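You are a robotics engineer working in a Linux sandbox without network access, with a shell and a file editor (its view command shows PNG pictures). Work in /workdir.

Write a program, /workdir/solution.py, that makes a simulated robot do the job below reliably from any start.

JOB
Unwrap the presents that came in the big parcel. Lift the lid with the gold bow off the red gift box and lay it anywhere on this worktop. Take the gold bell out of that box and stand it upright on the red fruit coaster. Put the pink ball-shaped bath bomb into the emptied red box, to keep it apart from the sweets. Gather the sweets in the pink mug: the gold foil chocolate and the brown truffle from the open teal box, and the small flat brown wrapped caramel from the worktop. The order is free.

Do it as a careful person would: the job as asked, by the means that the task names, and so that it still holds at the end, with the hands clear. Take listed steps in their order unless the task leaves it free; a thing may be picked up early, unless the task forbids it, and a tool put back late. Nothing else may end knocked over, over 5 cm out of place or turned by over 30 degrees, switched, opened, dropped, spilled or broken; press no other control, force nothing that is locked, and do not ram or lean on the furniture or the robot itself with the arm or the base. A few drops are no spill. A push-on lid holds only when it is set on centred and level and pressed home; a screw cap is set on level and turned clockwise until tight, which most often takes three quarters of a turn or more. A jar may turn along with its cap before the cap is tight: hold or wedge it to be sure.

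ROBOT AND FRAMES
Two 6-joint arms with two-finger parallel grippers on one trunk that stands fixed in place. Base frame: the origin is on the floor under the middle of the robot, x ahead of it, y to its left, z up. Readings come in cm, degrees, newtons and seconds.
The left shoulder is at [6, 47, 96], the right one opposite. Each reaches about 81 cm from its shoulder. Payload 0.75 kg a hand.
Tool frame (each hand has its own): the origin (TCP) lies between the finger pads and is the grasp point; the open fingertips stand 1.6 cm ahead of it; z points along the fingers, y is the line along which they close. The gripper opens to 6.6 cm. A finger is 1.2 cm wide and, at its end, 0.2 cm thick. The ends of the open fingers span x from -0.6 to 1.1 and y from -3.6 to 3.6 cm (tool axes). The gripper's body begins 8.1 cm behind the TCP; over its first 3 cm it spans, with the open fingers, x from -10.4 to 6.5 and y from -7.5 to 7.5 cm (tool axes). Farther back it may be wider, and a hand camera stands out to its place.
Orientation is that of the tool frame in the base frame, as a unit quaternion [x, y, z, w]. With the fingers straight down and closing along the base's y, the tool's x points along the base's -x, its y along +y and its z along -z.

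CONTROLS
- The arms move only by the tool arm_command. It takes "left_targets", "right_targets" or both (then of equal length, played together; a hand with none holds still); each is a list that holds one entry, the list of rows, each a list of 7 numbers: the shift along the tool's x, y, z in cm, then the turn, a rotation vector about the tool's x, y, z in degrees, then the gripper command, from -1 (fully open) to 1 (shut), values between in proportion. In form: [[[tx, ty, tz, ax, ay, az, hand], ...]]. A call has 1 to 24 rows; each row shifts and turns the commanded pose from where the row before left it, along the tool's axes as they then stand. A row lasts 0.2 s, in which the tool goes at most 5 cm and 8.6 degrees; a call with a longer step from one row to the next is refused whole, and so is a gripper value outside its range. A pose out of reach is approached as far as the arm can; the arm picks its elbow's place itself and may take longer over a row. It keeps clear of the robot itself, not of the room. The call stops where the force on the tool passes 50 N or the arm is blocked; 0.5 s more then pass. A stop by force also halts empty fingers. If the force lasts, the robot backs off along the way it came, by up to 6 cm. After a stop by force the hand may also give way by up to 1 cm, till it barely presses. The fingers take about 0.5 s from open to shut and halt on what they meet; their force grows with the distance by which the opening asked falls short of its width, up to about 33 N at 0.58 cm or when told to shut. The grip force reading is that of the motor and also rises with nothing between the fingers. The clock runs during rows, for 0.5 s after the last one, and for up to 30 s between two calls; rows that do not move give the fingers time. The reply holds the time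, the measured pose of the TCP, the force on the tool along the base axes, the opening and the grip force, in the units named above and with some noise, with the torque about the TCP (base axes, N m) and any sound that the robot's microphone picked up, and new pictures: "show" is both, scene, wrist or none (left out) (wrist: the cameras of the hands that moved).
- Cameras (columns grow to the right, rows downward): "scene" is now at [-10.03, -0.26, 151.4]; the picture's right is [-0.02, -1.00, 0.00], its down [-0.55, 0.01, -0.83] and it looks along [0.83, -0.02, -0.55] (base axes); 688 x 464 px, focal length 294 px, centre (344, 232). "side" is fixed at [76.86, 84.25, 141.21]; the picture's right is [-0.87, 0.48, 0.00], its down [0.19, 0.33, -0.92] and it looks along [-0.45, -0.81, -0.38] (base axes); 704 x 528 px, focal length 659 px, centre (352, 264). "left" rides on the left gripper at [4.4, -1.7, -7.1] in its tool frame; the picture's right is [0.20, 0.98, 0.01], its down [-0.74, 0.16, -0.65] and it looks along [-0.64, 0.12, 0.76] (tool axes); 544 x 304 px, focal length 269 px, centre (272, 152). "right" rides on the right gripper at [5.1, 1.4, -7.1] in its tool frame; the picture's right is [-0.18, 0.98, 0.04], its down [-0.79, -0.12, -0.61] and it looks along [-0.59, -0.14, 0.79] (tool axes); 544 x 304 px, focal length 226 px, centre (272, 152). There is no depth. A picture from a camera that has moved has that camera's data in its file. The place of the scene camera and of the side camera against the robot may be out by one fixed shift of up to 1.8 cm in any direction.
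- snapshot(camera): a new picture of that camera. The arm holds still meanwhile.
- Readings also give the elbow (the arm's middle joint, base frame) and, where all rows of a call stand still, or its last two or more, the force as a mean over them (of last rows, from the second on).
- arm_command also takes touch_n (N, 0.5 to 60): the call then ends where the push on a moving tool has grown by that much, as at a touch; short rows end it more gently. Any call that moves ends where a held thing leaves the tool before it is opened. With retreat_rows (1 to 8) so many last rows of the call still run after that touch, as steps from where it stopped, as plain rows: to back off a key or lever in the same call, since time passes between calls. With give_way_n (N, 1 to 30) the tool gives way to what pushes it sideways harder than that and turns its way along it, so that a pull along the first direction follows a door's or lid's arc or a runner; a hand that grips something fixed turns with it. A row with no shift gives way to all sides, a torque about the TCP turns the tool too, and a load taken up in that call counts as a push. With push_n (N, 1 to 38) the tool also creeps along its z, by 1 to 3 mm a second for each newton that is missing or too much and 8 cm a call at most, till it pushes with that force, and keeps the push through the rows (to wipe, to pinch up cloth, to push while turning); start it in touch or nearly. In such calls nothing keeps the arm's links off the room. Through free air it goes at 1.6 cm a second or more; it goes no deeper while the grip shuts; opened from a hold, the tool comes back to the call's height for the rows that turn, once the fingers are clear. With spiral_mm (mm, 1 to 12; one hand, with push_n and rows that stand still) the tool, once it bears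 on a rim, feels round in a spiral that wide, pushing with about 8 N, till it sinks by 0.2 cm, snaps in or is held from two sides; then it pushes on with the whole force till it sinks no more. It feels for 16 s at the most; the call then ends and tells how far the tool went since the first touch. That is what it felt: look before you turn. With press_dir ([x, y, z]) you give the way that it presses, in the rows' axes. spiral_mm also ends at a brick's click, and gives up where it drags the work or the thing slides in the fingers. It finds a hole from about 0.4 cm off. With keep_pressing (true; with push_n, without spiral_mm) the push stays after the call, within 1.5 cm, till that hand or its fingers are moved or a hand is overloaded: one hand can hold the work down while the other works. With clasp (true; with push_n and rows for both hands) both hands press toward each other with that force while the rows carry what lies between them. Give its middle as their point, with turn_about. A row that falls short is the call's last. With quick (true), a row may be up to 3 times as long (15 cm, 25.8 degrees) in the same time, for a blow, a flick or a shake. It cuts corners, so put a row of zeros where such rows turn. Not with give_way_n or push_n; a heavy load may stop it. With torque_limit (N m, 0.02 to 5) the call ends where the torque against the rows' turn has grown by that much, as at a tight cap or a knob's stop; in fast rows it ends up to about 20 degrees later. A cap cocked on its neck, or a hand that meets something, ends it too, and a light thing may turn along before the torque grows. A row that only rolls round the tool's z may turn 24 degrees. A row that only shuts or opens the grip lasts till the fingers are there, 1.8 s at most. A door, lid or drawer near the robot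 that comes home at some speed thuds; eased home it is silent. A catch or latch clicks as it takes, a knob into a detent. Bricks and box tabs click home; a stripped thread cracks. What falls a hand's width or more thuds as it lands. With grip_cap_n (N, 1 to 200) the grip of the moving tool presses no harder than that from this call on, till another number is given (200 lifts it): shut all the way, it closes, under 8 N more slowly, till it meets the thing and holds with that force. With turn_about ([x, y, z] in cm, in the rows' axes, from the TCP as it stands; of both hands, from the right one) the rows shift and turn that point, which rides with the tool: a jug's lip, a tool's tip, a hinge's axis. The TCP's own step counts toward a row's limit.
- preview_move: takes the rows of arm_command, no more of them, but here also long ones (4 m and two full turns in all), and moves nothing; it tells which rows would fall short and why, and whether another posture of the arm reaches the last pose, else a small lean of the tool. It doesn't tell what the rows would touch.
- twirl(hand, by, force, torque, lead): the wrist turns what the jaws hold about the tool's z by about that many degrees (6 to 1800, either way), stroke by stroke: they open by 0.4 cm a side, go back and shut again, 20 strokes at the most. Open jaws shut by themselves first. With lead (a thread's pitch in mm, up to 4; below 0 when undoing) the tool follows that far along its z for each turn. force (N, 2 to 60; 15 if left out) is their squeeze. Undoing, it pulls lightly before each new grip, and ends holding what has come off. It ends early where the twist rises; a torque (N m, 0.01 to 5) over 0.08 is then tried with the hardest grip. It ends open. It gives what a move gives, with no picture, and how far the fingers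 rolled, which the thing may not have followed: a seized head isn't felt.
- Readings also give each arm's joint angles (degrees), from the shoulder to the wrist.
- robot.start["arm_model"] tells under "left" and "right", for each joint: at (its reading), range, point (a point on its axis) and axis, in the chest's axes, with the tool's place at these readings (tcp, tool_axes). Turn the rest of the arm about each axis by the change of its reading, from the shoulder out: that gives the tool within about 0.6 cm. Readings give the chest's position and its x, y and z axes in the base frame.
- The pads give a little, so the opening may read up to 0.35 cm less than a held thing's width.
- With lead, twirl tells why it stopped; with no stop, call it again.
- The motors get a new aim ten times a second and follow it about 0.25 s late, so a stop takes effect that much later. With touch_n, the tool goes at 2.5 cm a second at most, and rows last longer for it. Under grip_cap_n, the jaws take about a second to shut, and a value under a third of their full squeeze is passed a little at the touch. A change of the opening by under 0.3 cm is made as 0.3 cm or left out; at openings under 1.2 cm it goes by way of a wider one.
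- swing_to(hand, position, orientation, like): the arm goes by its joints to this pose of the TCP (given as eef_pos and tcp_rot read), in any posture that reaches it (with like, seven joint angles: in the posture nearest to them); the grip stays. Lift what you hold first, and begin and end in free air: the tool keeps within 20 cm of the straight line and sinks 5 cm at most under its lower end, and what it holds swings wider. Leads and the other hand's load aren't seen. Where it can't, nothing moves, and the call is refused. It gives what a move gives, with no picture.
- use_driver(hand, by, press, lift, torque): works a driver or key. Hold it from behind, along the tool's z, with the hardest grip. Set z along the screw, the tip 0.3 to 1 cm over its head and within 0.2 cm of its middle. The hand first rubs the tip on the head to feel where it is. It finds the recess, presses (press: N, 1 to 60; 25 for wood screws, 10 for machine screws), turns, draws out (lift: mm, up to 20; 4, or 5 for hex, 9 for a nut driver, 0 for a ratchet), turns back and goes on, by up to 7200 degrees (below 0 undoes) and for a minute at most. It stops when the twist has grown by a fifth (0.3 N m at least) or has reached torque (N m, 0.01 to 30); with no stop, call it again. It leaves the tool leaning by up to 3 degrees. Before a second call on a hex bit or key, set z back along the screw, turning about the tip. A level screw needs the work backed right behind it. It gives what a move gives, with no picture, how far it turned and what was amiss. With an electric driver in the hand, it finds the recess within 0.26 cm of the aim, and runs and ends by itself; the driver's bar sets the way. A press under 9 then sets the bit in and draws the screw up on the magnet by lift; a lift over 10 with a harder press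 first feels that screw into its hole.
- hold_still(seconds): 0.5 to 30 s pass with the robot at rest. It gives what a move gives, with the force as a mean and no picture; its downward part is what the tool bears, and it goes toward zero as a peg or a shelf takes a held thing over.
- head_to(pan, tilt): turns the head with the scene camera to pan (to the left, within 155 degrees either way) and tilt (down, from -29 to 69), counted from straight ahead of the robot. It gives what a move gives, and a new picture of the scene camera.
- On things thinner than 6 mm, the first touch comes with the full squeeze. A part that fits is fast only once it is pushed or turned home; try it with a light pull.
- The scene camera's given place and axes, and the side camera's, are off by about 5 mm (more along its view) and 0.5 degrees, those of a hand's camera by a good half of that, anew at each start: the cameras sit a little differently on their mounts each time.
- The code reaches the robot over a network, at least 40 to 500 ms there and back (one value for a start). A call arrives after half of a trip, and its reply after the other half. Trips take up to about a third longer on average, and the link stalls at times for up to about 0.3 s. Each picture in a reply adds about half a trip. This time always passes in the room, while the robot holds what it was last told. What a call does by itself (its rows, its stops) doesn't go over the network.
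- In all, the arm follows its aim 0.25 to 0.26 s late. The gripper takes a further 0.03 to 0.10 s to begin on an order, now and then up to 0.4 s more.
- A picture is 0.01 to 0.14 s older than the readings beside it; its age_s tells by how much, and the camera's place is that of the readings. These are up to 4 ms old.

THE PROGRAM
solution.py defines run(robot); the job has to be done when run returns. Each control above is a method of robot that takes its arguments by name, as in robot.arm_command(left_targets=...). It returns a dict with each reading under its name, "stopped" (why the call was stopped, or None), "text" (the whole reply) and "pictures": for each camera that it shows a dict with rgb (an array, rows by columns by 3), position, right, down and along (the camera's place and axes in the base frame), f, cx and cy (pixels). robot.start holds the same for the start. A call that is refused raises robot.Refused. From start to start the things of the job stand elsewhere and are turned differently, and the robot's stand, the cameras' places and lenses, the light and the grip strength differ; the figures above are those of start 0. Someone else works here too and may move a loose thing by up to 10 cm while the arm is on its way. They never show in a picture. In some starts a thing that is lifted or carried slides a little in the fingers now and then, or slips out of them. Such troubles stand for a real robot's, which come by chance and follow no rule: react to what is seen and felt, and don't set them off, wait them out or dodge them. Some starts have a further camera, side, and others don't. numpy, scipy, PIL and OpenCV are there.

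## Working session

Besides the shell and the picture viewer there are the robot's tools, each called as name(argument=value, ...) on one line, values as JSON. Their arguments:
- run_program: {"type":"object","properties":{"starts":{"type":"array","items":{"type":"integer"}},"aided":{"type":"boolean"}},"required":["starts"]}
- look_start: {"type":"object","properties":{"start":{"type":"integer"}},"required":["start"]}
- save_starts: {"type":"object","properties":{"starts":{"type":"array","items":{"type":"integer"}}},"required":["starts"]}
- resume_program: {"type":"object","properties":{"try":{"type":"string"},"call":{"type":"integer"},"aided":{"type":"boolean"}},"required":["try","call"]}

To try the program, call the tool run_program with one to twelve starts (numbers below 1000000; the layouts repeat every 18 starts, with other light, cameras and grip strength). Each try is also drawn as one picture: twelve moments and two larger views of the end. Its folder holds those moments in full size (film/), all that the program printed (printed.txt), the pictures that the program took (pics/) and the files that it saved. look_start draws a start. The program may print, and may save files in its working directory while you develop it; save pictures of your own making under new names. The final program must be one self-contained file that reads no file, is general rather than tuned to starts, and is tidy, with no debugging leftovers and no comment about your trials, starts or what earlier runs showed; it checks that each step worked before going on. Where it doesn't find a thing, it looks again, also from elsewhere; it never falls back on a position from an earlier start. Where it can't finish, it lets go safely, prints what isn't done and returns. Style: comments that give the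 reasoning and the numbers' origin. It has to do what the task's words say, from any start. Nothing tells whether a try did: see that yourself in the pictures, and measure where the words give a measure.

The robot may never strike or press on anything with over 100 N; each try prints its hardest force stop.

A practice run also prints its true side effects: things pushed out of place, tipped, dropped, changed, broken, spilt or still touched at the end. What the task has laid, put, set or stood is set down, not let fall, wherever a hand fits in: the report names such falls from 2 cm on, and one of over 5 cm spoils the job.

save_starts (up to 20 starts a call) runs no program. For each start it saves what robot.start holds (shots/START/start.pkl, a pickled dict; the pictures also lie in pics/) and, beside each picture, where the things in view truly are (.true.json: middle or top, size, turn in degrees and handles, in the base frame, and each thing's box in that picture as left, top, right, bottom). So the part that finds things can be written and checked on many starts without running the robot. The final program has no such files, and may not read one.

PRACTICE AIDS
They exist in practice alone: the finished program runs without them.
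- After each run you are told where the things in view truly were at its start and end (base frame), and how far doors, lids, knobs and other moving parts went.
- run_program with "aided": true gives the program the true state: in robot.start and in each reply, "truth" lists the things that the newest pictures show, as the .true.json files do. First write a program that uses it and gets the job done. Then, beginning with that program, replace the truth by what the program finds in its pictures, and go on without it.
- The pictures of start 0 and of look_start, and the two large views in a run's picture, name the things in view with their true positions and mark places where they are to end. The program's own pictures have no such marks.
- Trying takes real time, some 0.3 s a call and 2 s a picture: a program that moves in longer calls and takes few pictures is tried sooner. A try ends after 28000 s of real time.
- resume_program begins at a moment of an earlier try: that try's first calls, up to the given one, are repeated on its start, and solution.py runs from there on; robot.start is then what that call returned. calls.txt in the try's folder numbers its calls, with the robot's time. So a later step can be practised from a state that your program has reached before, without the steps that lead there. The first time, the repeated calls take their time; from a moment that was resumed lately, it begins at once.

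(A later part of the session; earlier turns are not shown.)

```bash
cd /workdir && ls . src dev runs && wc -l src/* dev/* && cat src/a_kin.py src/b_shapes.py
```

```text
.:
dev
pics
runs
shots
solution.py
src
start0
tmp

dev:
e1.py
e2.py
e3.py
e4.py
e5.py
kin.py
load.py
mont.py
off1.py
pnp.py
rec.py
xlib.py

runs:
002_start16
003_start16
003_start2
003_start9
004_start9
005_start16
005_start9
007_start0
007_start1
007_start10
007_start11
007_start12
007_start14
007_start3
007_start5
007_start7
007_start8

src:
a_kin.py
b_shapes.py
c_vision.py
d_world.py
e_arm.py
  103 src/a_kin.py
   80 src/b_shapes.py
  257 src/c_vision.py
  215 src/d_world.py
  128 src/e_arm.py
   34 dev/e1.py
   37 dev/e2.py
   27 dev/e3.py
   18 dev/e4.py
   35 dev/e5.py
   26 dev/kin.py
    9 dev/load.py
   12 dev/mont.py
   51 dev/off1.py
   58 dev/pnp.py
    9 dev/rec.py
   48 dev/xlib.py
 1147 total
"""Unwrap the presents: lid off, bell onto the coaster, bath bomb into the box, sweets into the mug.

The arms' readings are out by up to 2 cm and 6 degrees, far more than the room that the fingers have
in the boxes and the mug. So one Kalman filter (Belief) holds both the places of the things and the
errors of the arms and cameras, and every picture refines both by fitting outlines. Grips and paths
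are chosen from many candidates by reach and clearance. Each thing is looked at again just before it
is gripped, and after it is set down.

Units are cm, degrees and newtons, in the base frame unless said otherwise.
"""
import itertools

import cv2
import numpy as np
from scipy import ndimage
from scipy.spatial.transform import Rotation

X, Y, UP = np.eye(3)

# ------------------------------------------------------------------------------------ kinematics

# Measured off robot.start["arm_model"]; the upper arm is cranked against its joint's zero.
SHOULDER = {"left": np.array([6.0, 47.0, 96.0]), "right": np.array([6.0, -47.0, 96.0])}
UPPER_ARM, FOREARM, HAND, CRANK = 30.585, 30.0, 20.0, 11.23
# Joints here: waist, shoulder, elbow, forearm roll, wrist pitch, hand roll. The bounds lie inside
# the robot's own, keep the elbow bent (the robot stops at 98 % stretch) and the wrist off its pole.
JOINT_LOW = np.array([-115.0, -70.0, 42.0, -95.0, 18.0, -150.0])
JOINT_HIGH = np.array([115.0, 62.0, 160.0, 95.0, 122.0, 150.0])
FINGERS_DOWN = np.diag([-1.0, 1.0, -1.0])
FULL_GAP, TIP = 6.6, 1.6


def turn(axis, degrees):
    """Rotation matrices about one axis, for one angle or an array of them."""
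    a = np.radians(np.asarray(degrees, float))[..., None, None]
    k = np.cross(np.eye(3), axis)
    return np.eye(3) + np.sin(a) * k + (1 - np.cos(a)) * (k @ k)


def rotation(vector):
    return cv2.Rodrigues(np.radians(np.asarray(vector, float)))[0]


def rotation_vector(matrix):
    return Rotation.from_matrix(matrix).as_rotvec(degrees=True)


def length(v):
    return np.linalg.norm(v, axis=-1)


def bearing(v):
    return np.degrees(np.arctan2(v[..., 1], v[..., 0]))


def attitude(yaw, pitch=0.0, lean=0.0):
    """Fingers down, pitched forward about their closing line, leant sideways, then yawed."""
    return turn(UP, yaw) @ turn(X, lean) @ turn(Y, -np.asarray(pitch, float)) @ FINGERS_DOWN


def grid(*axes):
    """All combinations of the values, as one flat array for each axis."""
    return [a.ravel() for a in np.meshgrid(*axes, indexing="ij")]


def forward(side, q):
    """Tool position, tool axes and elbow position for joint angles q (any leading shape)."""
    waist = turn(UP, q[..., 0])
    elbow = SHOULDER[side] + UPPER_ARM * (waist @ turn(Y, q[..., 1] + CRANK))[..., 2]
    fore = waist @ turn(Y, q[..., 1] + q[..., 2])
    tool = fore @ turn(UP, q[..., 3]) @ turn(Y, q[..., 4]) @ turn(UP, q[..., 5])
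    return elbow + FOREARM * fore[..., 2] + HAND * tool[..., 2], tool, elbow


def inverse(side, p, tool):
    """Joint angles, elbow up. Out of reach the arm comes out straight, and so out of bounds."""
    w = p - HAND * tool[..., 2] - SHOULDER[side]
    d = np.clip(length(w), 5.0, UPPER_ARM + FOREARM - 1e-6)
    bend = np.degrees(np.arccos((d * d - UPPER_ARM ** 2 - FOREARM ** 2) / (2 * UPPER_ARM * FOREARM)))
    upper = np.degrees(np.arctan2(length(w[..., :2]), w[..., 2])
                       - np.arccos((d * d + UPPER_ARM ** 2 - FOREARM ** 2) / (2 * UPPER_ARM * d)))
    m = np.swapaxes(turn(UP, bearing(w)) @ turn(Y, upper + bend), -1, -2) @ tool
    return np.stack([bearing(w), upper - CRANK, bend + CRANK, bearing(m[..., 2]),
                     np.degrees(np.arccos(np.clip(m[..., 2, 2], -1, 1))),
                     np.degrees(np.arctan2(m[..., 2, 1], -m[..., 2, 0]))], -1)


def joint_error(side, q, calibration):
    """True minus read joint angles: fixed offsets, and sag in proportion to each joint's load."""
    p, tool, elbow = forward(side, q)
    wrist = p - HAND * tool[..., 2]
    fore = (wrist - elbow) / FOREARM
    across = turn(UP, q[..., 0])[..., 1]
    pitch_axis = np.cross(fore, tool[..., 2])
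    pitch_axis = pitch_axis / np.maximum(length(pitch_axis), 1e-6)[..., None]
    weight_at = wrist + 7.0 * tool[..., 2]
    # Each load is the lever of the hand's weight about that joint, as a share of its longest lever.
    joints = ((across, SHOULDER[side], 60.0), (across, elbow, 35.0),
              (fore, wrist, 7.0), (pitch_axis, wrist, 7.0))
    error = np.zeros(np.shape(q)) + calibration[:6]
    for i, (axis, pivot, longest) in enumerate(joints):
        error[..., i + 1] += calibration[6 + i] * np.sum(axis * np.cross(UP, weight_at - pivot), -1) / longest
    return error


# ---------------------------------------------------------------------------------------- shapes

def block(xs, ys, zs):
    return np.array(list(itertools.product(xs, ys, zs)), float)


def square(side, low, high):
    return block((-side / 2, side / 2), (-side / 2, side / 2), (low, high))


def lathe(profile, count=28):
    """Corner points of a round body, from (radius, height) pairs."""
    a = np.linspace(0, 2 * np.pi, count, endpoint=False)
    return np.vstack([np.c_[r * np.cos(a), r * np.sin(a), np.full(count, z)] for r, z in profile])


def ball(width, height):
    a = np.linspace(0.1, np.pi - 0.1, 13)
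    return lathe(zip(width / 2 * np.sin(a), height / 2 * (1 - np.cos(a))))


class Kind:
    """How a thing looks: convex parts about its foot, and the colour class that fills them."""

    def __init__(self, parts, colour, period=0, size_spread=0.005, hollow=None):
        self.parts, self.colour, self.size_spread = parts, colour, size_spread
        self.period = period  # the turn after which it looks the same; 0 for a round thing
        self.hollow = hollow  # an opening that shows another colour
        points = np.vstack(parts)
        self.low, self.high = points.min(0), points.max(0)


# The goods' catalogue sizes. Each thing's own scale is estimated as well, within size_spread.
BOX_SIDE, BOX_HEIGHT, TEAL_SIDE, TEAL_HEIGHT, BOX_FLOOR, BOX_WALL = 13.1, 9.7, 10.1, 6.2, 0.4, 0.3
LID_SIDE, LID_HEIGHT, LID_SEAT, BOW_HEIGHT = 13.8, 2.4, 7.5, 1.8
MUG_RADIUS, MUG_HEIGHT, MUG_WALL, MUG_FLOOR = 3.9, 9.5, 0.4, 1.0
COASTER_HEIGHT = 0.4
KINDS = {
    "gift": Kind([square(BOX_SIDE, 0, BOX_HEIGHT), square(LID_SIDE, LID_SEAT, LID_SEAT + LID_HEIGHT)], "red", 90),
    "red box": Kind([square(BOX_SIDE, 0, BOX_HEIGHT)], "red", 90),
    "lid": Kind([square(LID_SIDE, 0, LID_HEIGHT)], "red", 90),
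    "teal box": Kind([square(TEAL_SIDE, 0, TEAL_HEIGHT)], "teal", 90),
    "mug": Kind([lathe([(3.1, 0), (3.6, 0.35), (3.85, 1.2), (MUG_RADIUS, MUG_HEIGHT - 0.1)])], "pink",
                hollow=lathe([(MUG_RADIUS, MUG_HEIGHT - 0.1)])),
    "coaster": Kind([np.vstack([lathe([(1.3, 0), (1.3, COASTER_HEIGHT)], 12) + corner
                                for corner in square(7.2, 0, 0)[::2]])], "colourful", 90),
    "bath bomb": Kind([ball(5.9, 5.75), lathe([(3.13, 2.7), (3.13, 3.05)])], "pale pink", size_spread=0.05),
    "truffle": Kind([ball(3.1, 2.2)], "not teal", size_spread=0.02),
    "foil chocolate": Kind([ball(2.35, 1.8)], "not teal", size_spread=0.02),
    "caramel": Kind([np.vstack([block((-4.7, 4.7), (-0.8, 0.8), (0.6,)),
                                block((-2.0, 2.0), (-1.4, 1.4), (0.2, 1.2)),
                                block((-1.7, 1.7), (-0.7, 0.7), (0, 1.8))])], "mottled", 180),
}


def placed(points, state, worktop):
    """A thing's points in the base frame; state: x, y, foot over worktop, yaw, width and height scale."""
    a = np.radians(state[3])
    c, s = np.cos(a) * state[4], np.sin(a) * state[4]
    return points @ np.array([[c, s, 0], [-s, c, 0], [0, 0, state[5]]]) + [state[0], state[1], state[2] + worktop]


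# Sections of a finger in the tool frame, measured in pictures: z, x from and to, and how far its
# inner and outer faces lie outside half the gap.
FINGER = np.array([[1.45, -0.04, 0.97, 0.0, 0.1], [-2.0, -1.18, 1.6, 0.28, 1.67], [-3.4, -1.9, 1.85, 0.45, 2.4],
                   [-5.3, -2.7, 2.9, 0.7, 2.8], [-6.4, -2.0, 2.2, 0.85, 2.85], [-8.1, -2.0, 2.0, 0.9, 2.85]])
# The rest of the hand: the fingers' rail, the motor, and the large bracket on the side of -x.
HAND_BLOCKS = [block((-2.1, 2.1), (-7.6, 7.6), (-10.6, -7.9)), block((-3.8, 3.0), (-3.0, 3.0), (-22.0, -10.6)),
               block((-12.0, -3.8), (-2.4, 2.4), (-15.5, -9.8))]


def finger_slice(i, gap, sign):
    return np.vstack([block((x0, x1), sign * (gap / 2 + np.array([y0, y1])), (z,))
                      for z, x0, x1, y0, y1 in FINGER[i:i + 2]])


def hand_parts(gap):
    return [finger_slice(i, gap, sign) for sign in (-1, 1) for i in range(len(FINGER) - 1)] + HAND_BLOCKS
```

```bash
cd /workdir && cat src/c_vision.py src/d_world.py
```

```text
# ------------------------------------------------------------------------------ estimation, vision

class Belief:
    """A Gaussian over named groups of unknowns."""

    def __init__(self):
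        self.mean, self.cov, self.slots = np.zeros(0), np.zeros((0, 0)), {}

    def __getitem__(self, name):
        return self.mean[self.slots[name]]

    def set(self, name, mean, spread):
        """Add a group, or start it afresh."""
        if name not in self.slots:
            self.slots[name] = len(self.mean) + np.arange(len(mean))
            self.mean, self.cov = np.pad(self.mean, (0, len(mean))), np.pad(self.cov, (0, len(mean)))
        at = self.slots[name]
        self.mean[at] = mean
        self.cov[at, :] = self.cov[:, at] = 0
        self.loosen(name, spread)

    def loosen(self, name, spread):
        at = self.slots[name]
        self.cov[at, at] += np.square(spread)

    def pick(self, name):
        return np.eye(len(self.mean))[self.slots[name]]

    def condition(self, h, change, cov):
        """Take in that the quantities h @ mean have changed by so much and now have this covariance."""
        prior = h @ self.cov @ h.T
        gain = np.linalg.solve(prior, h @ self.cov).T
        self.mean = self.mean + gain @ change
        self.cov = self.cov - gain @ (prior - cov) @ gain.T
        self.cov = (self.cov + self.cov.T) / 2


def robust_fit(residuals, u, prior_info, noise, cutoff):
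    """Gauss-Newton from u, with a prior about zero and Cauchy weights. Gives u and its covariance."""
    for _ in range(4):
        r = residuals(u)
        jacobian = np.stack([(residuals(u + 1e-3 * step) - r) / 1e-3 for step in np.eye(len(u))], 1)
        weights = 1 / (1 + (r / cutoff) ** 2) / noise ** 2
        cov = np.linalg.inv(prior_info + jacobian.T @ (jacobian * weights[:, None]))
        u = u - cov @ (prior_info @ u + jacobian.T @ (weights * r))
    return u, cov


def sample(image, uv):
    """The image at the pixels uv (any leading shape); 0 outside it."""
    flat = uv.reshape(-1, 2).astype(np.float32)
    rows = np.pad(flat, ((0, -len(flat) % 256), (0, 0))).reshape(-1, 256, 2)
    values = cv2.remap(image.astype(np.float32, copy=False), rows, None, cv2.INTER_LINEAR)
    return values.reshape(-1, *image.shape[2:])[:len(flat)].reshape(uv.shape[:-1] + image.shape[2:])


def disc(radius):
    return cv2.getStructuringElement(cv2.MORPH_ELLIPSE, (2 * int(radius) + 1,) * 2)


def grown(mask, radius):
    return cv2.dilate(mask.astype(np.uint8), disc(radius)) > 0


def closed(mask, radius):
    return cv2.morphologyEx(mask.astype(np.uint8), cv2.MORPH_CLOSE, disc(radius)) > 0


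def filled(shape, polygons, origin=(0, 0)):
    mask = np.zeros(shape, np.uint8)
    for polygon in polygons:
        cv2.fillConvexPoly(mask, np.round((polygon - origin) * 4).astype(np.int32), 1, shift=2)
    return mask > 0


def hull(uv):
    return cv2.convexHull(uv.astype(np.float32), returnPoints=False)[:, 0]


def outline_points(parts, project):
    """Points of the parts that lie on their common outline, their pixels and the outward normals."""
    pixels = [project(part) for part in parts]
    rings = [hull(uv) for uv in pixels]
    points, normals = [], []
    for k, (part, uv, ring) in enumerate(zip(parts, pixels, rings)):
        after = np.roll(ring, -1)
        sides = uv[after] - uv[ring]
        marks = np.r_[0, np.cumsum(length(sides))]
        at = np.interp(np.arange(0.5, 96) / 96 * marks[-1], marks, np.arange(len(marks)))
        i, t = at.astype(int), (at % 1)[:, None]
        normal = sides[i, ::-1] * [1, -1] / length(sides[i])[:, None]
        normal *= np.sign(np.sum(normal * (uv[ring[i]] - uv.mean(0)), 1))[:, None]
        point = part[ring[i]] * (1 - t) + part[after[i]] * t
        others = [pixels[j][rings[j]].astype(np.float32) for j in range(len(parts)) if j != k]
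        outer = [all(cv2.pointPolygonTest(other, tuple(map(float, p)), False) < 0 for other in others)
                 for p in project(point)]
        points.append(point[outer])
        normals.append(normal[outer])
    points = np.vstack(points)
    return points, project(points), np.vstack(normals)


class View:
    """One picture, with what is needed to tell where its camera truly was."""

    def __init__(self, camera, picture, belief, arms):
        self.camera, self.belief, self.f = camera, belief, picture["f"]
        self.rgb = np.ascontiguousarray(picture["rgb"])
        self.shape = self.rgb.shape[:2]
        self.centre = np.array([picture["cx"], picture["cy"]]) - 0.5
        u, _, vt = np.linalg.svd(np.stack([picture["right"], picture["down"], picture["along"]], 1))
        self.given = np.array(picture["position"], float), u @ vt
        self.postures = {side: (arm.motors, arm.gap) for side, arm in arms.items()}
        if camera in arms:
            arm = arms[camera]
            self.given = arm.read_axes.T @ (self.given[0] - arm.read_p), arm.read_axes.T @ self.given[1]
        self.smooth = cv2.GaussianBlur(self.rgb.astype(np.float32), (0, 0), 0.8)
        self.wobble, self.masks = np.zeros(6), {}
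        self.refresh()

    def mount(self, calibration):
        """The camera's place and axes on what carries it."""
        return self.given[0] + calibration[-6:-3], self.given[1] @ rotation(calibration[-3:])

    def pose_for(self, calibration):
        position, axes = self.mount(calibration)
        if self.camera in self.postures:
            q = self.postures[self.camera][0]
            p, tool, _ = forward(self.camera, q + joint_error(self.camera, q, calibration))
            position, axes = p + tool @ position, tool @ axes
        return position + self.wobble[:3], rotation(self.wobble[3:]) @ axes

    def refresh(self):
        self.position, self.axes = self.pose_for(self.belief[self.camera])

    def pose_jacobian(self):
        """How the camera's shift and turn depend on all the unknowns."""
        calibration = self.belief[self.camera]
        poses = [self.pose_for(calibration + 0.01 * step) for step in np.eye(len(calibration))]
        shifts = np.array([p - self.position for p, _ in poses])
        turns = rotation_vector(np.array([axes @ self.axes.T for _, axes in poses]))
        return np.hstack([shifts, turns]).T / 0.01 @ self.belief.pick(self.camera) + self.belief.pick("wobble")

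    def depth(self, points):
        return (points - self.position) @ self.axes[:, 2]

    def project(self, points, pose=None):
        position, axes = pose or (self.position, self.axes)
        d = (points - position) @ axes
        return np.clip(d[..., :2] / np.maximum(d[..., 2:], 0.2) * self.f + self.centre, -2e4, 2e4)

    def on_level(self, uv, z):
        """Where the rays of these pixels meet the height z."""
        rays = (uv - self.centre) / self.f @ self.axes[:, :2].T + self.axes[:, 2]
        return self.position + rays * ((z - self.position[2]) / np.minimum(rays[..., 2:], -1e-3))

    def polygon(self, points):
        """The outline of a convex part, cut off just before the lens."""
        d = self.depth(points) - 0.4
        if d.min() < 0:
            a, b = grid(np.flatnonzero(d > 0), np.flatnonzero(d < 0))
            cuts = points[a] + (points[b] - points[a]) * (d[a] / (d[a] - d[b]))[:, None]
            points = np.vstack([points[d > 0], cuts])
        uv = self.project(points)
        return uv[hull(uv)]

    def cover(self, parts):
        return filled(self.shape, [self.polygon(part) for part in parts if self.depth(part).max() > 0.5])

    def robot_cover(self):
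        """The pixels that the robot's own arms hide."""
        parts = []
        for side, (q, gap) in self.postures.items():
            p, tool, elbow = forward(side, q + joint_error(side, q, self.belief[side]))
            parts += [p + part @ tool.T for part in hand_parts(gap)]
            if side != self.camera:
                joint = square(7.0, -3.5, 3.5)
                parts += [np.vstack([joint + elbow, joint + end]) for end in (SHOULDER[side], p - HAND * tool[:, 2])]
        return grown(self.cover(parts), 4)

    def balance(self, cast):
        """Colours as log ratios to the worktop's, which takes out the light and the camera's cast."""
        logs = np.log(self.smooth + 3) - cast
        self.redness, self.blueness = logs[..., 0] - logs[..., 1], logs[..., 2] - logs[..., 1]
        self.light = logs.mean(2)

    def mask(self, colour):
        if colour not in self.masks:
            self.masks[colour] = self.classify(colour)
        return self.masks[colour]

    def classify(self, colour):
        """The bounds lie midway between the clusters that these goods form in such log ratios."""
        a, b = self.redness, self.blueness
        if colour == "red":
            return closed((a > 0.45) & (b < 0.62 * a), 1)
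        if colour == "gold":
            return (b < -0.22) & (a < 0.35) & (self.light > 0.2)
        if colour == "teal":
            return (a < -0.3) & (b > -0.25) & (b < 0.5)
        if colour == "not teal":
            return a > -0.25
        if colour == "pink":
            return (a > 0.1) & (a < 0.75) & (b > 0.1 + 0.25 * a)
        if colour == "pale pink":
            return (self.light > 0.65) & (b > 0.05) & (a < 0.45)
        if colour == "colourful":
            return closed(np.hypot(a, b) > 0.33, 2)
        raise KeyError(colour)

    def mask_edges(self, mask, uv, normals, reach):
        """How far along each normal the mask ends; nan where it does not."""
        t = np.arange(-reach - 1.5, reach + 1.6, 0.5)
        inside = sample(mask, uv[:, None] + t[:, None] * normals[:, None]) > 0.5
        ends = inside[:, 3:-3] & ~inside[:, 4:-2] & inside[:, :-6] & ~inside[:, 6:]
        t = t[3:-3] + 0.25
        return np.where(ends.any(1), t[np.where(ends, np.abs(t), np.inf).argmin(1)], np.nan)

    def contrast_edges(self, uv, normals):
        """How far along each normal the colour changes fastest, close by; nan where it is even."""
        t = np.arange(-3.5, 3.6, 0.25)
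        colours = sample(self.smooth, uv[:, None] + t[:, None] * normals[:, None])
        change, t = length(colours[:, 4:] - colours[:, :-4]), t[2:-2]
        crest = np.maximum(change - 0.8 * change.max(1, keepdims=True), 0) + 1e-9
        clear = (change.max(1) > 3) & (np.abs(t[change.argmax(1)]) < 2.6)
        return np.where(clear, crest @ t / crest.sum(1), np.nan)


class Sighting:
    """How well a thing in a given state explains the pixels of its colour in a view."""

    def __init__(self, view, kind, state, worktop, mask, known):
        self.state, self.score, self.fill, self.seen = state, -1.0, 0.0, 0.0
        parts = [placed(part, state, worktop) for part in kind.parts]
        if min(view.depth(part).min() for part in parts) < 2:
            return
        polygons = [view.polygon(part) for part in parts]
        corners = np.vstack(polygons)
        area = cv2.contourArea(corners[hull(corners)].astype(np.float32))
        rim = int(np.clip(0.1 * np.sqrt(area), 2, 8))
        x0, y0 = np.clip(corners.min(0) - rim - 1, 0, view.shape[::-1]).astype(int)
        x1, y1 = np.clip(corners.max(0) + rim + 2, 0, view.shape[::-1]).astype(int)
        if x1 <= x0 or y1 <= y0:
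            return
        mask, known = mask[y0:y1, x0:x1], known[y0:y1, x0:x1]
        body = filled(mask.shape, polygons, (x0, y0))
        around = (cv2.dilate(body.astype(np.uint8), np.ones((2 * rim + 1,) * 2, np.uint8)) > 0) & ~body
        self.seen = np.count_nonzero(body & known) / area
        if kind.hollow is not None:
            mouth = view.polygon(placed(kind.hollow, state, worktop))
            body &= ~filled(mask.shape, [mouth], (x0, y0))
            area = max(area - cv2.contourArea(mouth.astype(np.float32)), 0.1 * area)
        shown, hits = np.count_nonzero(body & known), np.count_nonzero(body & known & mask)
        self.fill = hits / max(shown, 1)
        self.score = (1.6 * hits - 0.6 * shown - 1.5 * np.count_nonzero(around & known & mask)) / area


# ----------------------------------------------------------------------------------------- world

class World:
    """What is known about the worktop, and the looking that keeps it true."""

    # The part of the room that the arms can reach, as a grid of 1 cm.
    CELLS = np.stack(np.meshgrid(np.arange(10.0, 90.0), np.arange(-100.0, 100.0), indexing="ij"), -1)

    def __init__(self, robot):
        self.robot, self.belief = robot, Belief()
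        # Spreads: joint offsets and sag that give the stated 2 to 6 degrees; the stated mounts.
        for side in SHOULDER:
            self.belief.set(side, np.zeros(16), [1.2, 1.2, 1.2, 3, 2.5, 3, 0.7, 0.7, 1, 1] + [0.35] * 6)
        self.belief.set("scene", np.zeros(6), [1.0] * 3 + [0.5] * 3)
        self.belief.set("wobble", np.zeros(6), np.ones(6))
        # A kitchen worktop is some 90 cm high; the pictures tell the rest.
        self.belief.set("worktop", [91.0], [2.0])
        self.arms = {side: Arm(robot, side, self.belief) for side in SHOULDER}
        self.standing = set()  # the things whose places are known
        self.casts = {}

    @property
    def worktop(self):
        return self.belief["worktop"][0]

    def at(self, name, point=(0, 0, 0)):
        return placed(np.asarray(point, float), self.belief[name], self.worktop)

    def middle(self, name):
        return self.at(name, (KINDS[name].low + KINDS[name].high) / 2)

    def parts(self, name):
        return [self.at(name, part) for part in KINDS[name].parts]

    def put(self, name, state, spread):
        """Note that a thing now stands about there, to within spread cm."""
        kind = KINDS[name]
        self.belief.set(name, state, [spread, spread, 0.05, 20 if kind.period else 0.01] + [kind.size_spread] * 2)
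        self.standing.add(name)

    def picture(self, camera):
        return View(camera, self.robot.snapshot(camera=camera)["pictures"][camera], self.belief, self.arms)

    def learn_cast(self, views):
        """The worktop's colour in one camera: most of the darker pixels at its level show it."""
        logs = []
        for view in views:
            uv = view.project(np.c_[self.CELLS[18:60, 40:160].reshape(-1, 2), np.full(42 * 120, self.worktop)])
            logs.append(np.log(sample(view.smooth, uv)[sample(~view.robot_cover(), uv) > 0.99] + 3))
        logs = np.vstack(logs)
        logs = logs[np.hypot(logs[:, 0] - logs[:, 1], logs[:, 2] - logs[:, 1]) < 0.75]
        light = logs.mean(1)
        logs = logs[light < np.percentile(light, 20) + 0.7]
        self.casts[views[0].camera] = np.median(logs - logs.mean(1, keepdims=True), 0) + np.median(logs.mean(1))

    def learn_mount(self, views):
        """Where a hand's camera sits, from the fingertips, which stay sharp in a mean of its views."""
        view, side = views[0], views[0].camera
        image = cv2.GaussianBlur(np.mean([v.rgb.max(2) for v in views], 0), (0, 0), 1)
        tips = [finger_slice(0, view.postures[side][1], sign) for sign in (-1, 1)]
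        h = self.belief.pick(side)[-6:]
        info, u = np.linalg.inv(h @ self.belief.cov @ h.T), np.zeros(6)

        def project(points, change):
            return view.project(points, view.mount(self.belief[side][-6:] + change))

        for reach in (25, 18, 10, 6, 3):
            points, uv, normals = outline_points(tips, lambda p: project(p, u))
            near_tip = points[:, 2] > -0.6
            points, uv, normals = points[near_tip], uv[near_tip], normals[near_tip]
            t = np.arange(-reach - 1, reach + 1.1, 0.25)
            shades = np.log(sample(image, uv[:, None] + t[:, None] * normals[:, None]) + 10)
            edges = uv + t[4:-4][(shades[:, 8:] - shades[:, :-8]).argmax(1), None] * normals
            u, cov = robust_fit(lambda c: np.sum((project(points, c) - edges) * normals, 1), u, info,
                                2.5, reach / 4)
        self.belief.condition(h, u, cov)

    def enter(self, view):
        """Make a view ready for fitting. Play in the joints gives each one a small error of its own."""
        self.belief.set("wobble", np.zeros(6), [0.02] * 6 if view.camera == "scene" else [0.1] * 3 + [0.25] * 3)
        view.wobble = np.zeros(6)
        view.refresh()
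        view.balance(self.casts[view.camera])
        view.clear = ~view.robot_cover()
        return view

    def known_pixels(self, view, name):
        """The pixels that can tell about a thing: those not taken by the robot or by other things."""
        known = view.clear
        for other in self.standing - {name}:
            parts = self.parts(other)
            if name in self.standing and self.holds(name, other):
                continue
            if name in self.standing and self.holds(other, name):
                rim = parts[0][parts[0][:, 2] > parts[0][:, 2].max() - 0.01]
                known = known & ~(view.cover(parts) & ~view.cover([rim]))
            elif (name not in self.standing or KINDS[other].colour == KINDS[name].colour or name == "coaster"
                  or length((self.at(other) - view.position)[:2]) < length((self.at(name) - view.position)[:2])):
                known = known & ~grown(view.cover(parts), 3)
        return known

    def holds(self, vessel, name):
        """Whether the thing lies within the vessel's walls."""
        if vessel not in ("red box", "teal box", "mug") or KINDS[name].high[0] > KINDS[vessel].high[0]:
            return False
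        offset = (self.at(name) - self.at(vessel)) @ turn(UP, self.belief[vessel][3])
        return np.abs(offset[:2]).max() < KINDS[vessel].high[0]

    def climb(self, view, name, state, known, step):
        """Shift and turn the thing, in ever smaller steps, to where it best covers its colour."""
        kind = KINDS[name]
        mask = view.mask(kind.colour)
        best = Sighting(view, kind, state, self.worktop, mask, known)
        moves = np.eye(6)[[0, 1, 3] if kind.period else [0, 1]] * [1, 1, 1, 9, 1, 1]
        while step > 0.1:
            tries = [Sighting(view, kind, best.state + sign * step * move, self.worktop, mask, known)
                     for move in moves for sign in (-1, 1)]
            better = max(tries, key=lambda s: s.score)
            if better.score > best.score + 1e-3:
                best = better
            else:
                step /= 2
        return best

    def search(self, view, name, state, within=np.inf):
        """The best sighting anywhere within that distance of the state's place, or None."""
        kind, known = KINDS[name], self.known_pixels(view, name)
        corners = placed(block(*zip(kind.low, kind.high)), state * [0, 0, 1, 0, 1, 1], self.worktop)
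        places = np.dstack([self.CELLS, np.zeros(self.CELLS.shape[:2])])[:, :, None] + corners
        uv = view.project(places)
        centre, half = (uv.max(2) + uv.min(2)) / 2, (uv.max(2) - uv.min(2)) / 2 + 1
        sums = cv2.integral((view.mask(kind.colour) & known).astype(np.uint8))

        def count(scale):
            (x0, y0), (x1, y1) = (np.moveaxis(np.clip(centre + s * half, 0, view.shape[::-1]).astype(int), 2, 0)
                                  for s in (-scale, scale))
            return (sums[y1, x1] - sums[y0, x1] - sums[y1, x0] + sums[y0, x0]) / (4 * half.prod(2))

        # A first guess from boxes: full of the colour inside, free of it around.
        guess = count(0.6) / 0.36 - (count(1.3) - count(0.95))
        guess[(view.depth(places).min(2) < 3) | (length(self.CELLS - state[:2]) > within)] = 0
        peaks = np.argwhere((guess == ndimage.maximum_filter(guess, 5)) & (guess > 0.2))
        peaks = sorted(map(tuple, peaks), key=lambda ij: -guess[ij])[:4]
        found = [self.climb(view, name, np.r_[self.CELLS[ij], state[2:]], known, kind.high[0] / 3) for ij in peaks]
        return max(found, key=lambda s: s.score, default=None)

    def measure(self, view, name, state, known):
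        """Fit the thing's outline to the view, together with the camera's pose.

        Gives how surprising the result is (a chi square) and the update, or None without enough edge.
        """
        kind, belief, worktop = KINDS[name], self.belief, self.worktop
        believed, mask = belief[name], view.mask(kind.colour)
        h = np.vstack([view.pose_jacobian(), belief.pick(name)])
        h[8] += belief.pick("worktop")[0]
        # The last unknown is by how many pixels blur lets the outline look too large.
        info = np.diag(np.r_[np.zeros(12), 1 / 0.4 ** 2])
        info[:12, :12] = np.linalg.inv(h @ belief.cov @ h.T)
        u = np.r_[np.zeros(6), state - believed, 0]
        pixels_per_cm = view.f / view.depth(placed(kind.high * UP / 2, state, worktop))

        def project(points, u):
            pose = view.position + u[:3], rotation(u[3:6]) @ view.axes
            return view.project(placed(points, believed + u[6:12], worktop), pose)

        for reach in (3 + 0.5 * pixels_per_cm, 2 + 0.2 * pixels_per_cm, 0, 0):
            points, uv, normals = outline_points(kind.parts, lambda p: project(p, u))
            if reach or name == "caramel":
                offsets = view.mask_edges(mask, uv, normals, max(reach, 3))
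            else:
                offsets = view.contrast_edges(uv, normals)
            edges = uv + np.nan_to_num(offsets)[:, None] * normals
            good = ~np.isnan(offsets) & (sample(known, edges + 3 * normals) > 0.99) & (sample(known, edges) > 0.99)
            if good.sum() < 16:
                return None
            points, edges, normals = points[good], edges[good], normals[good]
            # Errors run alike along an edge: a whole outline counts as 8 readings of 0.4 px and 0.5 mm.
            noise = np.hypot(0.4, (0.25 if name == "caramel" else 0.05) * pixels_per_cm) * np.sqrt(len(uv) / 8)
            u, cov = robust_fit(lambda u: np.sum((project(points, u) - edges) * normals, 1) + u[12], u, info,
                                noise, max(0.8, reach / 3))
        return u @ info @ u, (h, u[:12], cov[:12, :12])

    def track(self, view, name, within=0.0):
        """Update a thing from a view, searching up to that far if it has moved. True if it was seen."""
        known = self.known_pixels(view, name)
        sighting = self.climb(view, name, self.belief[name], known, KINDS[name].high[0] / 4)
        if within and sighting.score < 0.5:
            other = self.search(view, name, self.belief[name], within)
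            sighting = other if other and other.score > max(0.45, sighting.score) else sighting
        if sighting.fill < 0.6 or sighting.score < 0.2:
            return False
        fit = self.measure(view, name, sighting.state, known)
        if fit and fit[0] > 30 and sighting.score > 0.45:
            # Far beyond the errors: someone has moved it.
            self.put(name, sighting.state, 5.0)
            fit = self.measure(view, name, sighting.state, known)
        if not fit or fit[0] > 30:
            return False
        self.belief.condition(*fit[1])
        view.wobble = self.belief["wobble"]
        view.refresh()
        return True

    def discover(self, view, name, foot=0.0):
        """Find a thing anywhere in the view. True if it is there."""
        self.standing.discard(name)
        sighting = self.search(view, name, np.array([0, 0, foot, 0, 1, 1.0]))
        if sighting and sighting.score > 0.5:
            self.put(name, sighting.state, 10.0)
            if self.track(view, name):
                return True
            self.standing.discard(name)
        return False
```

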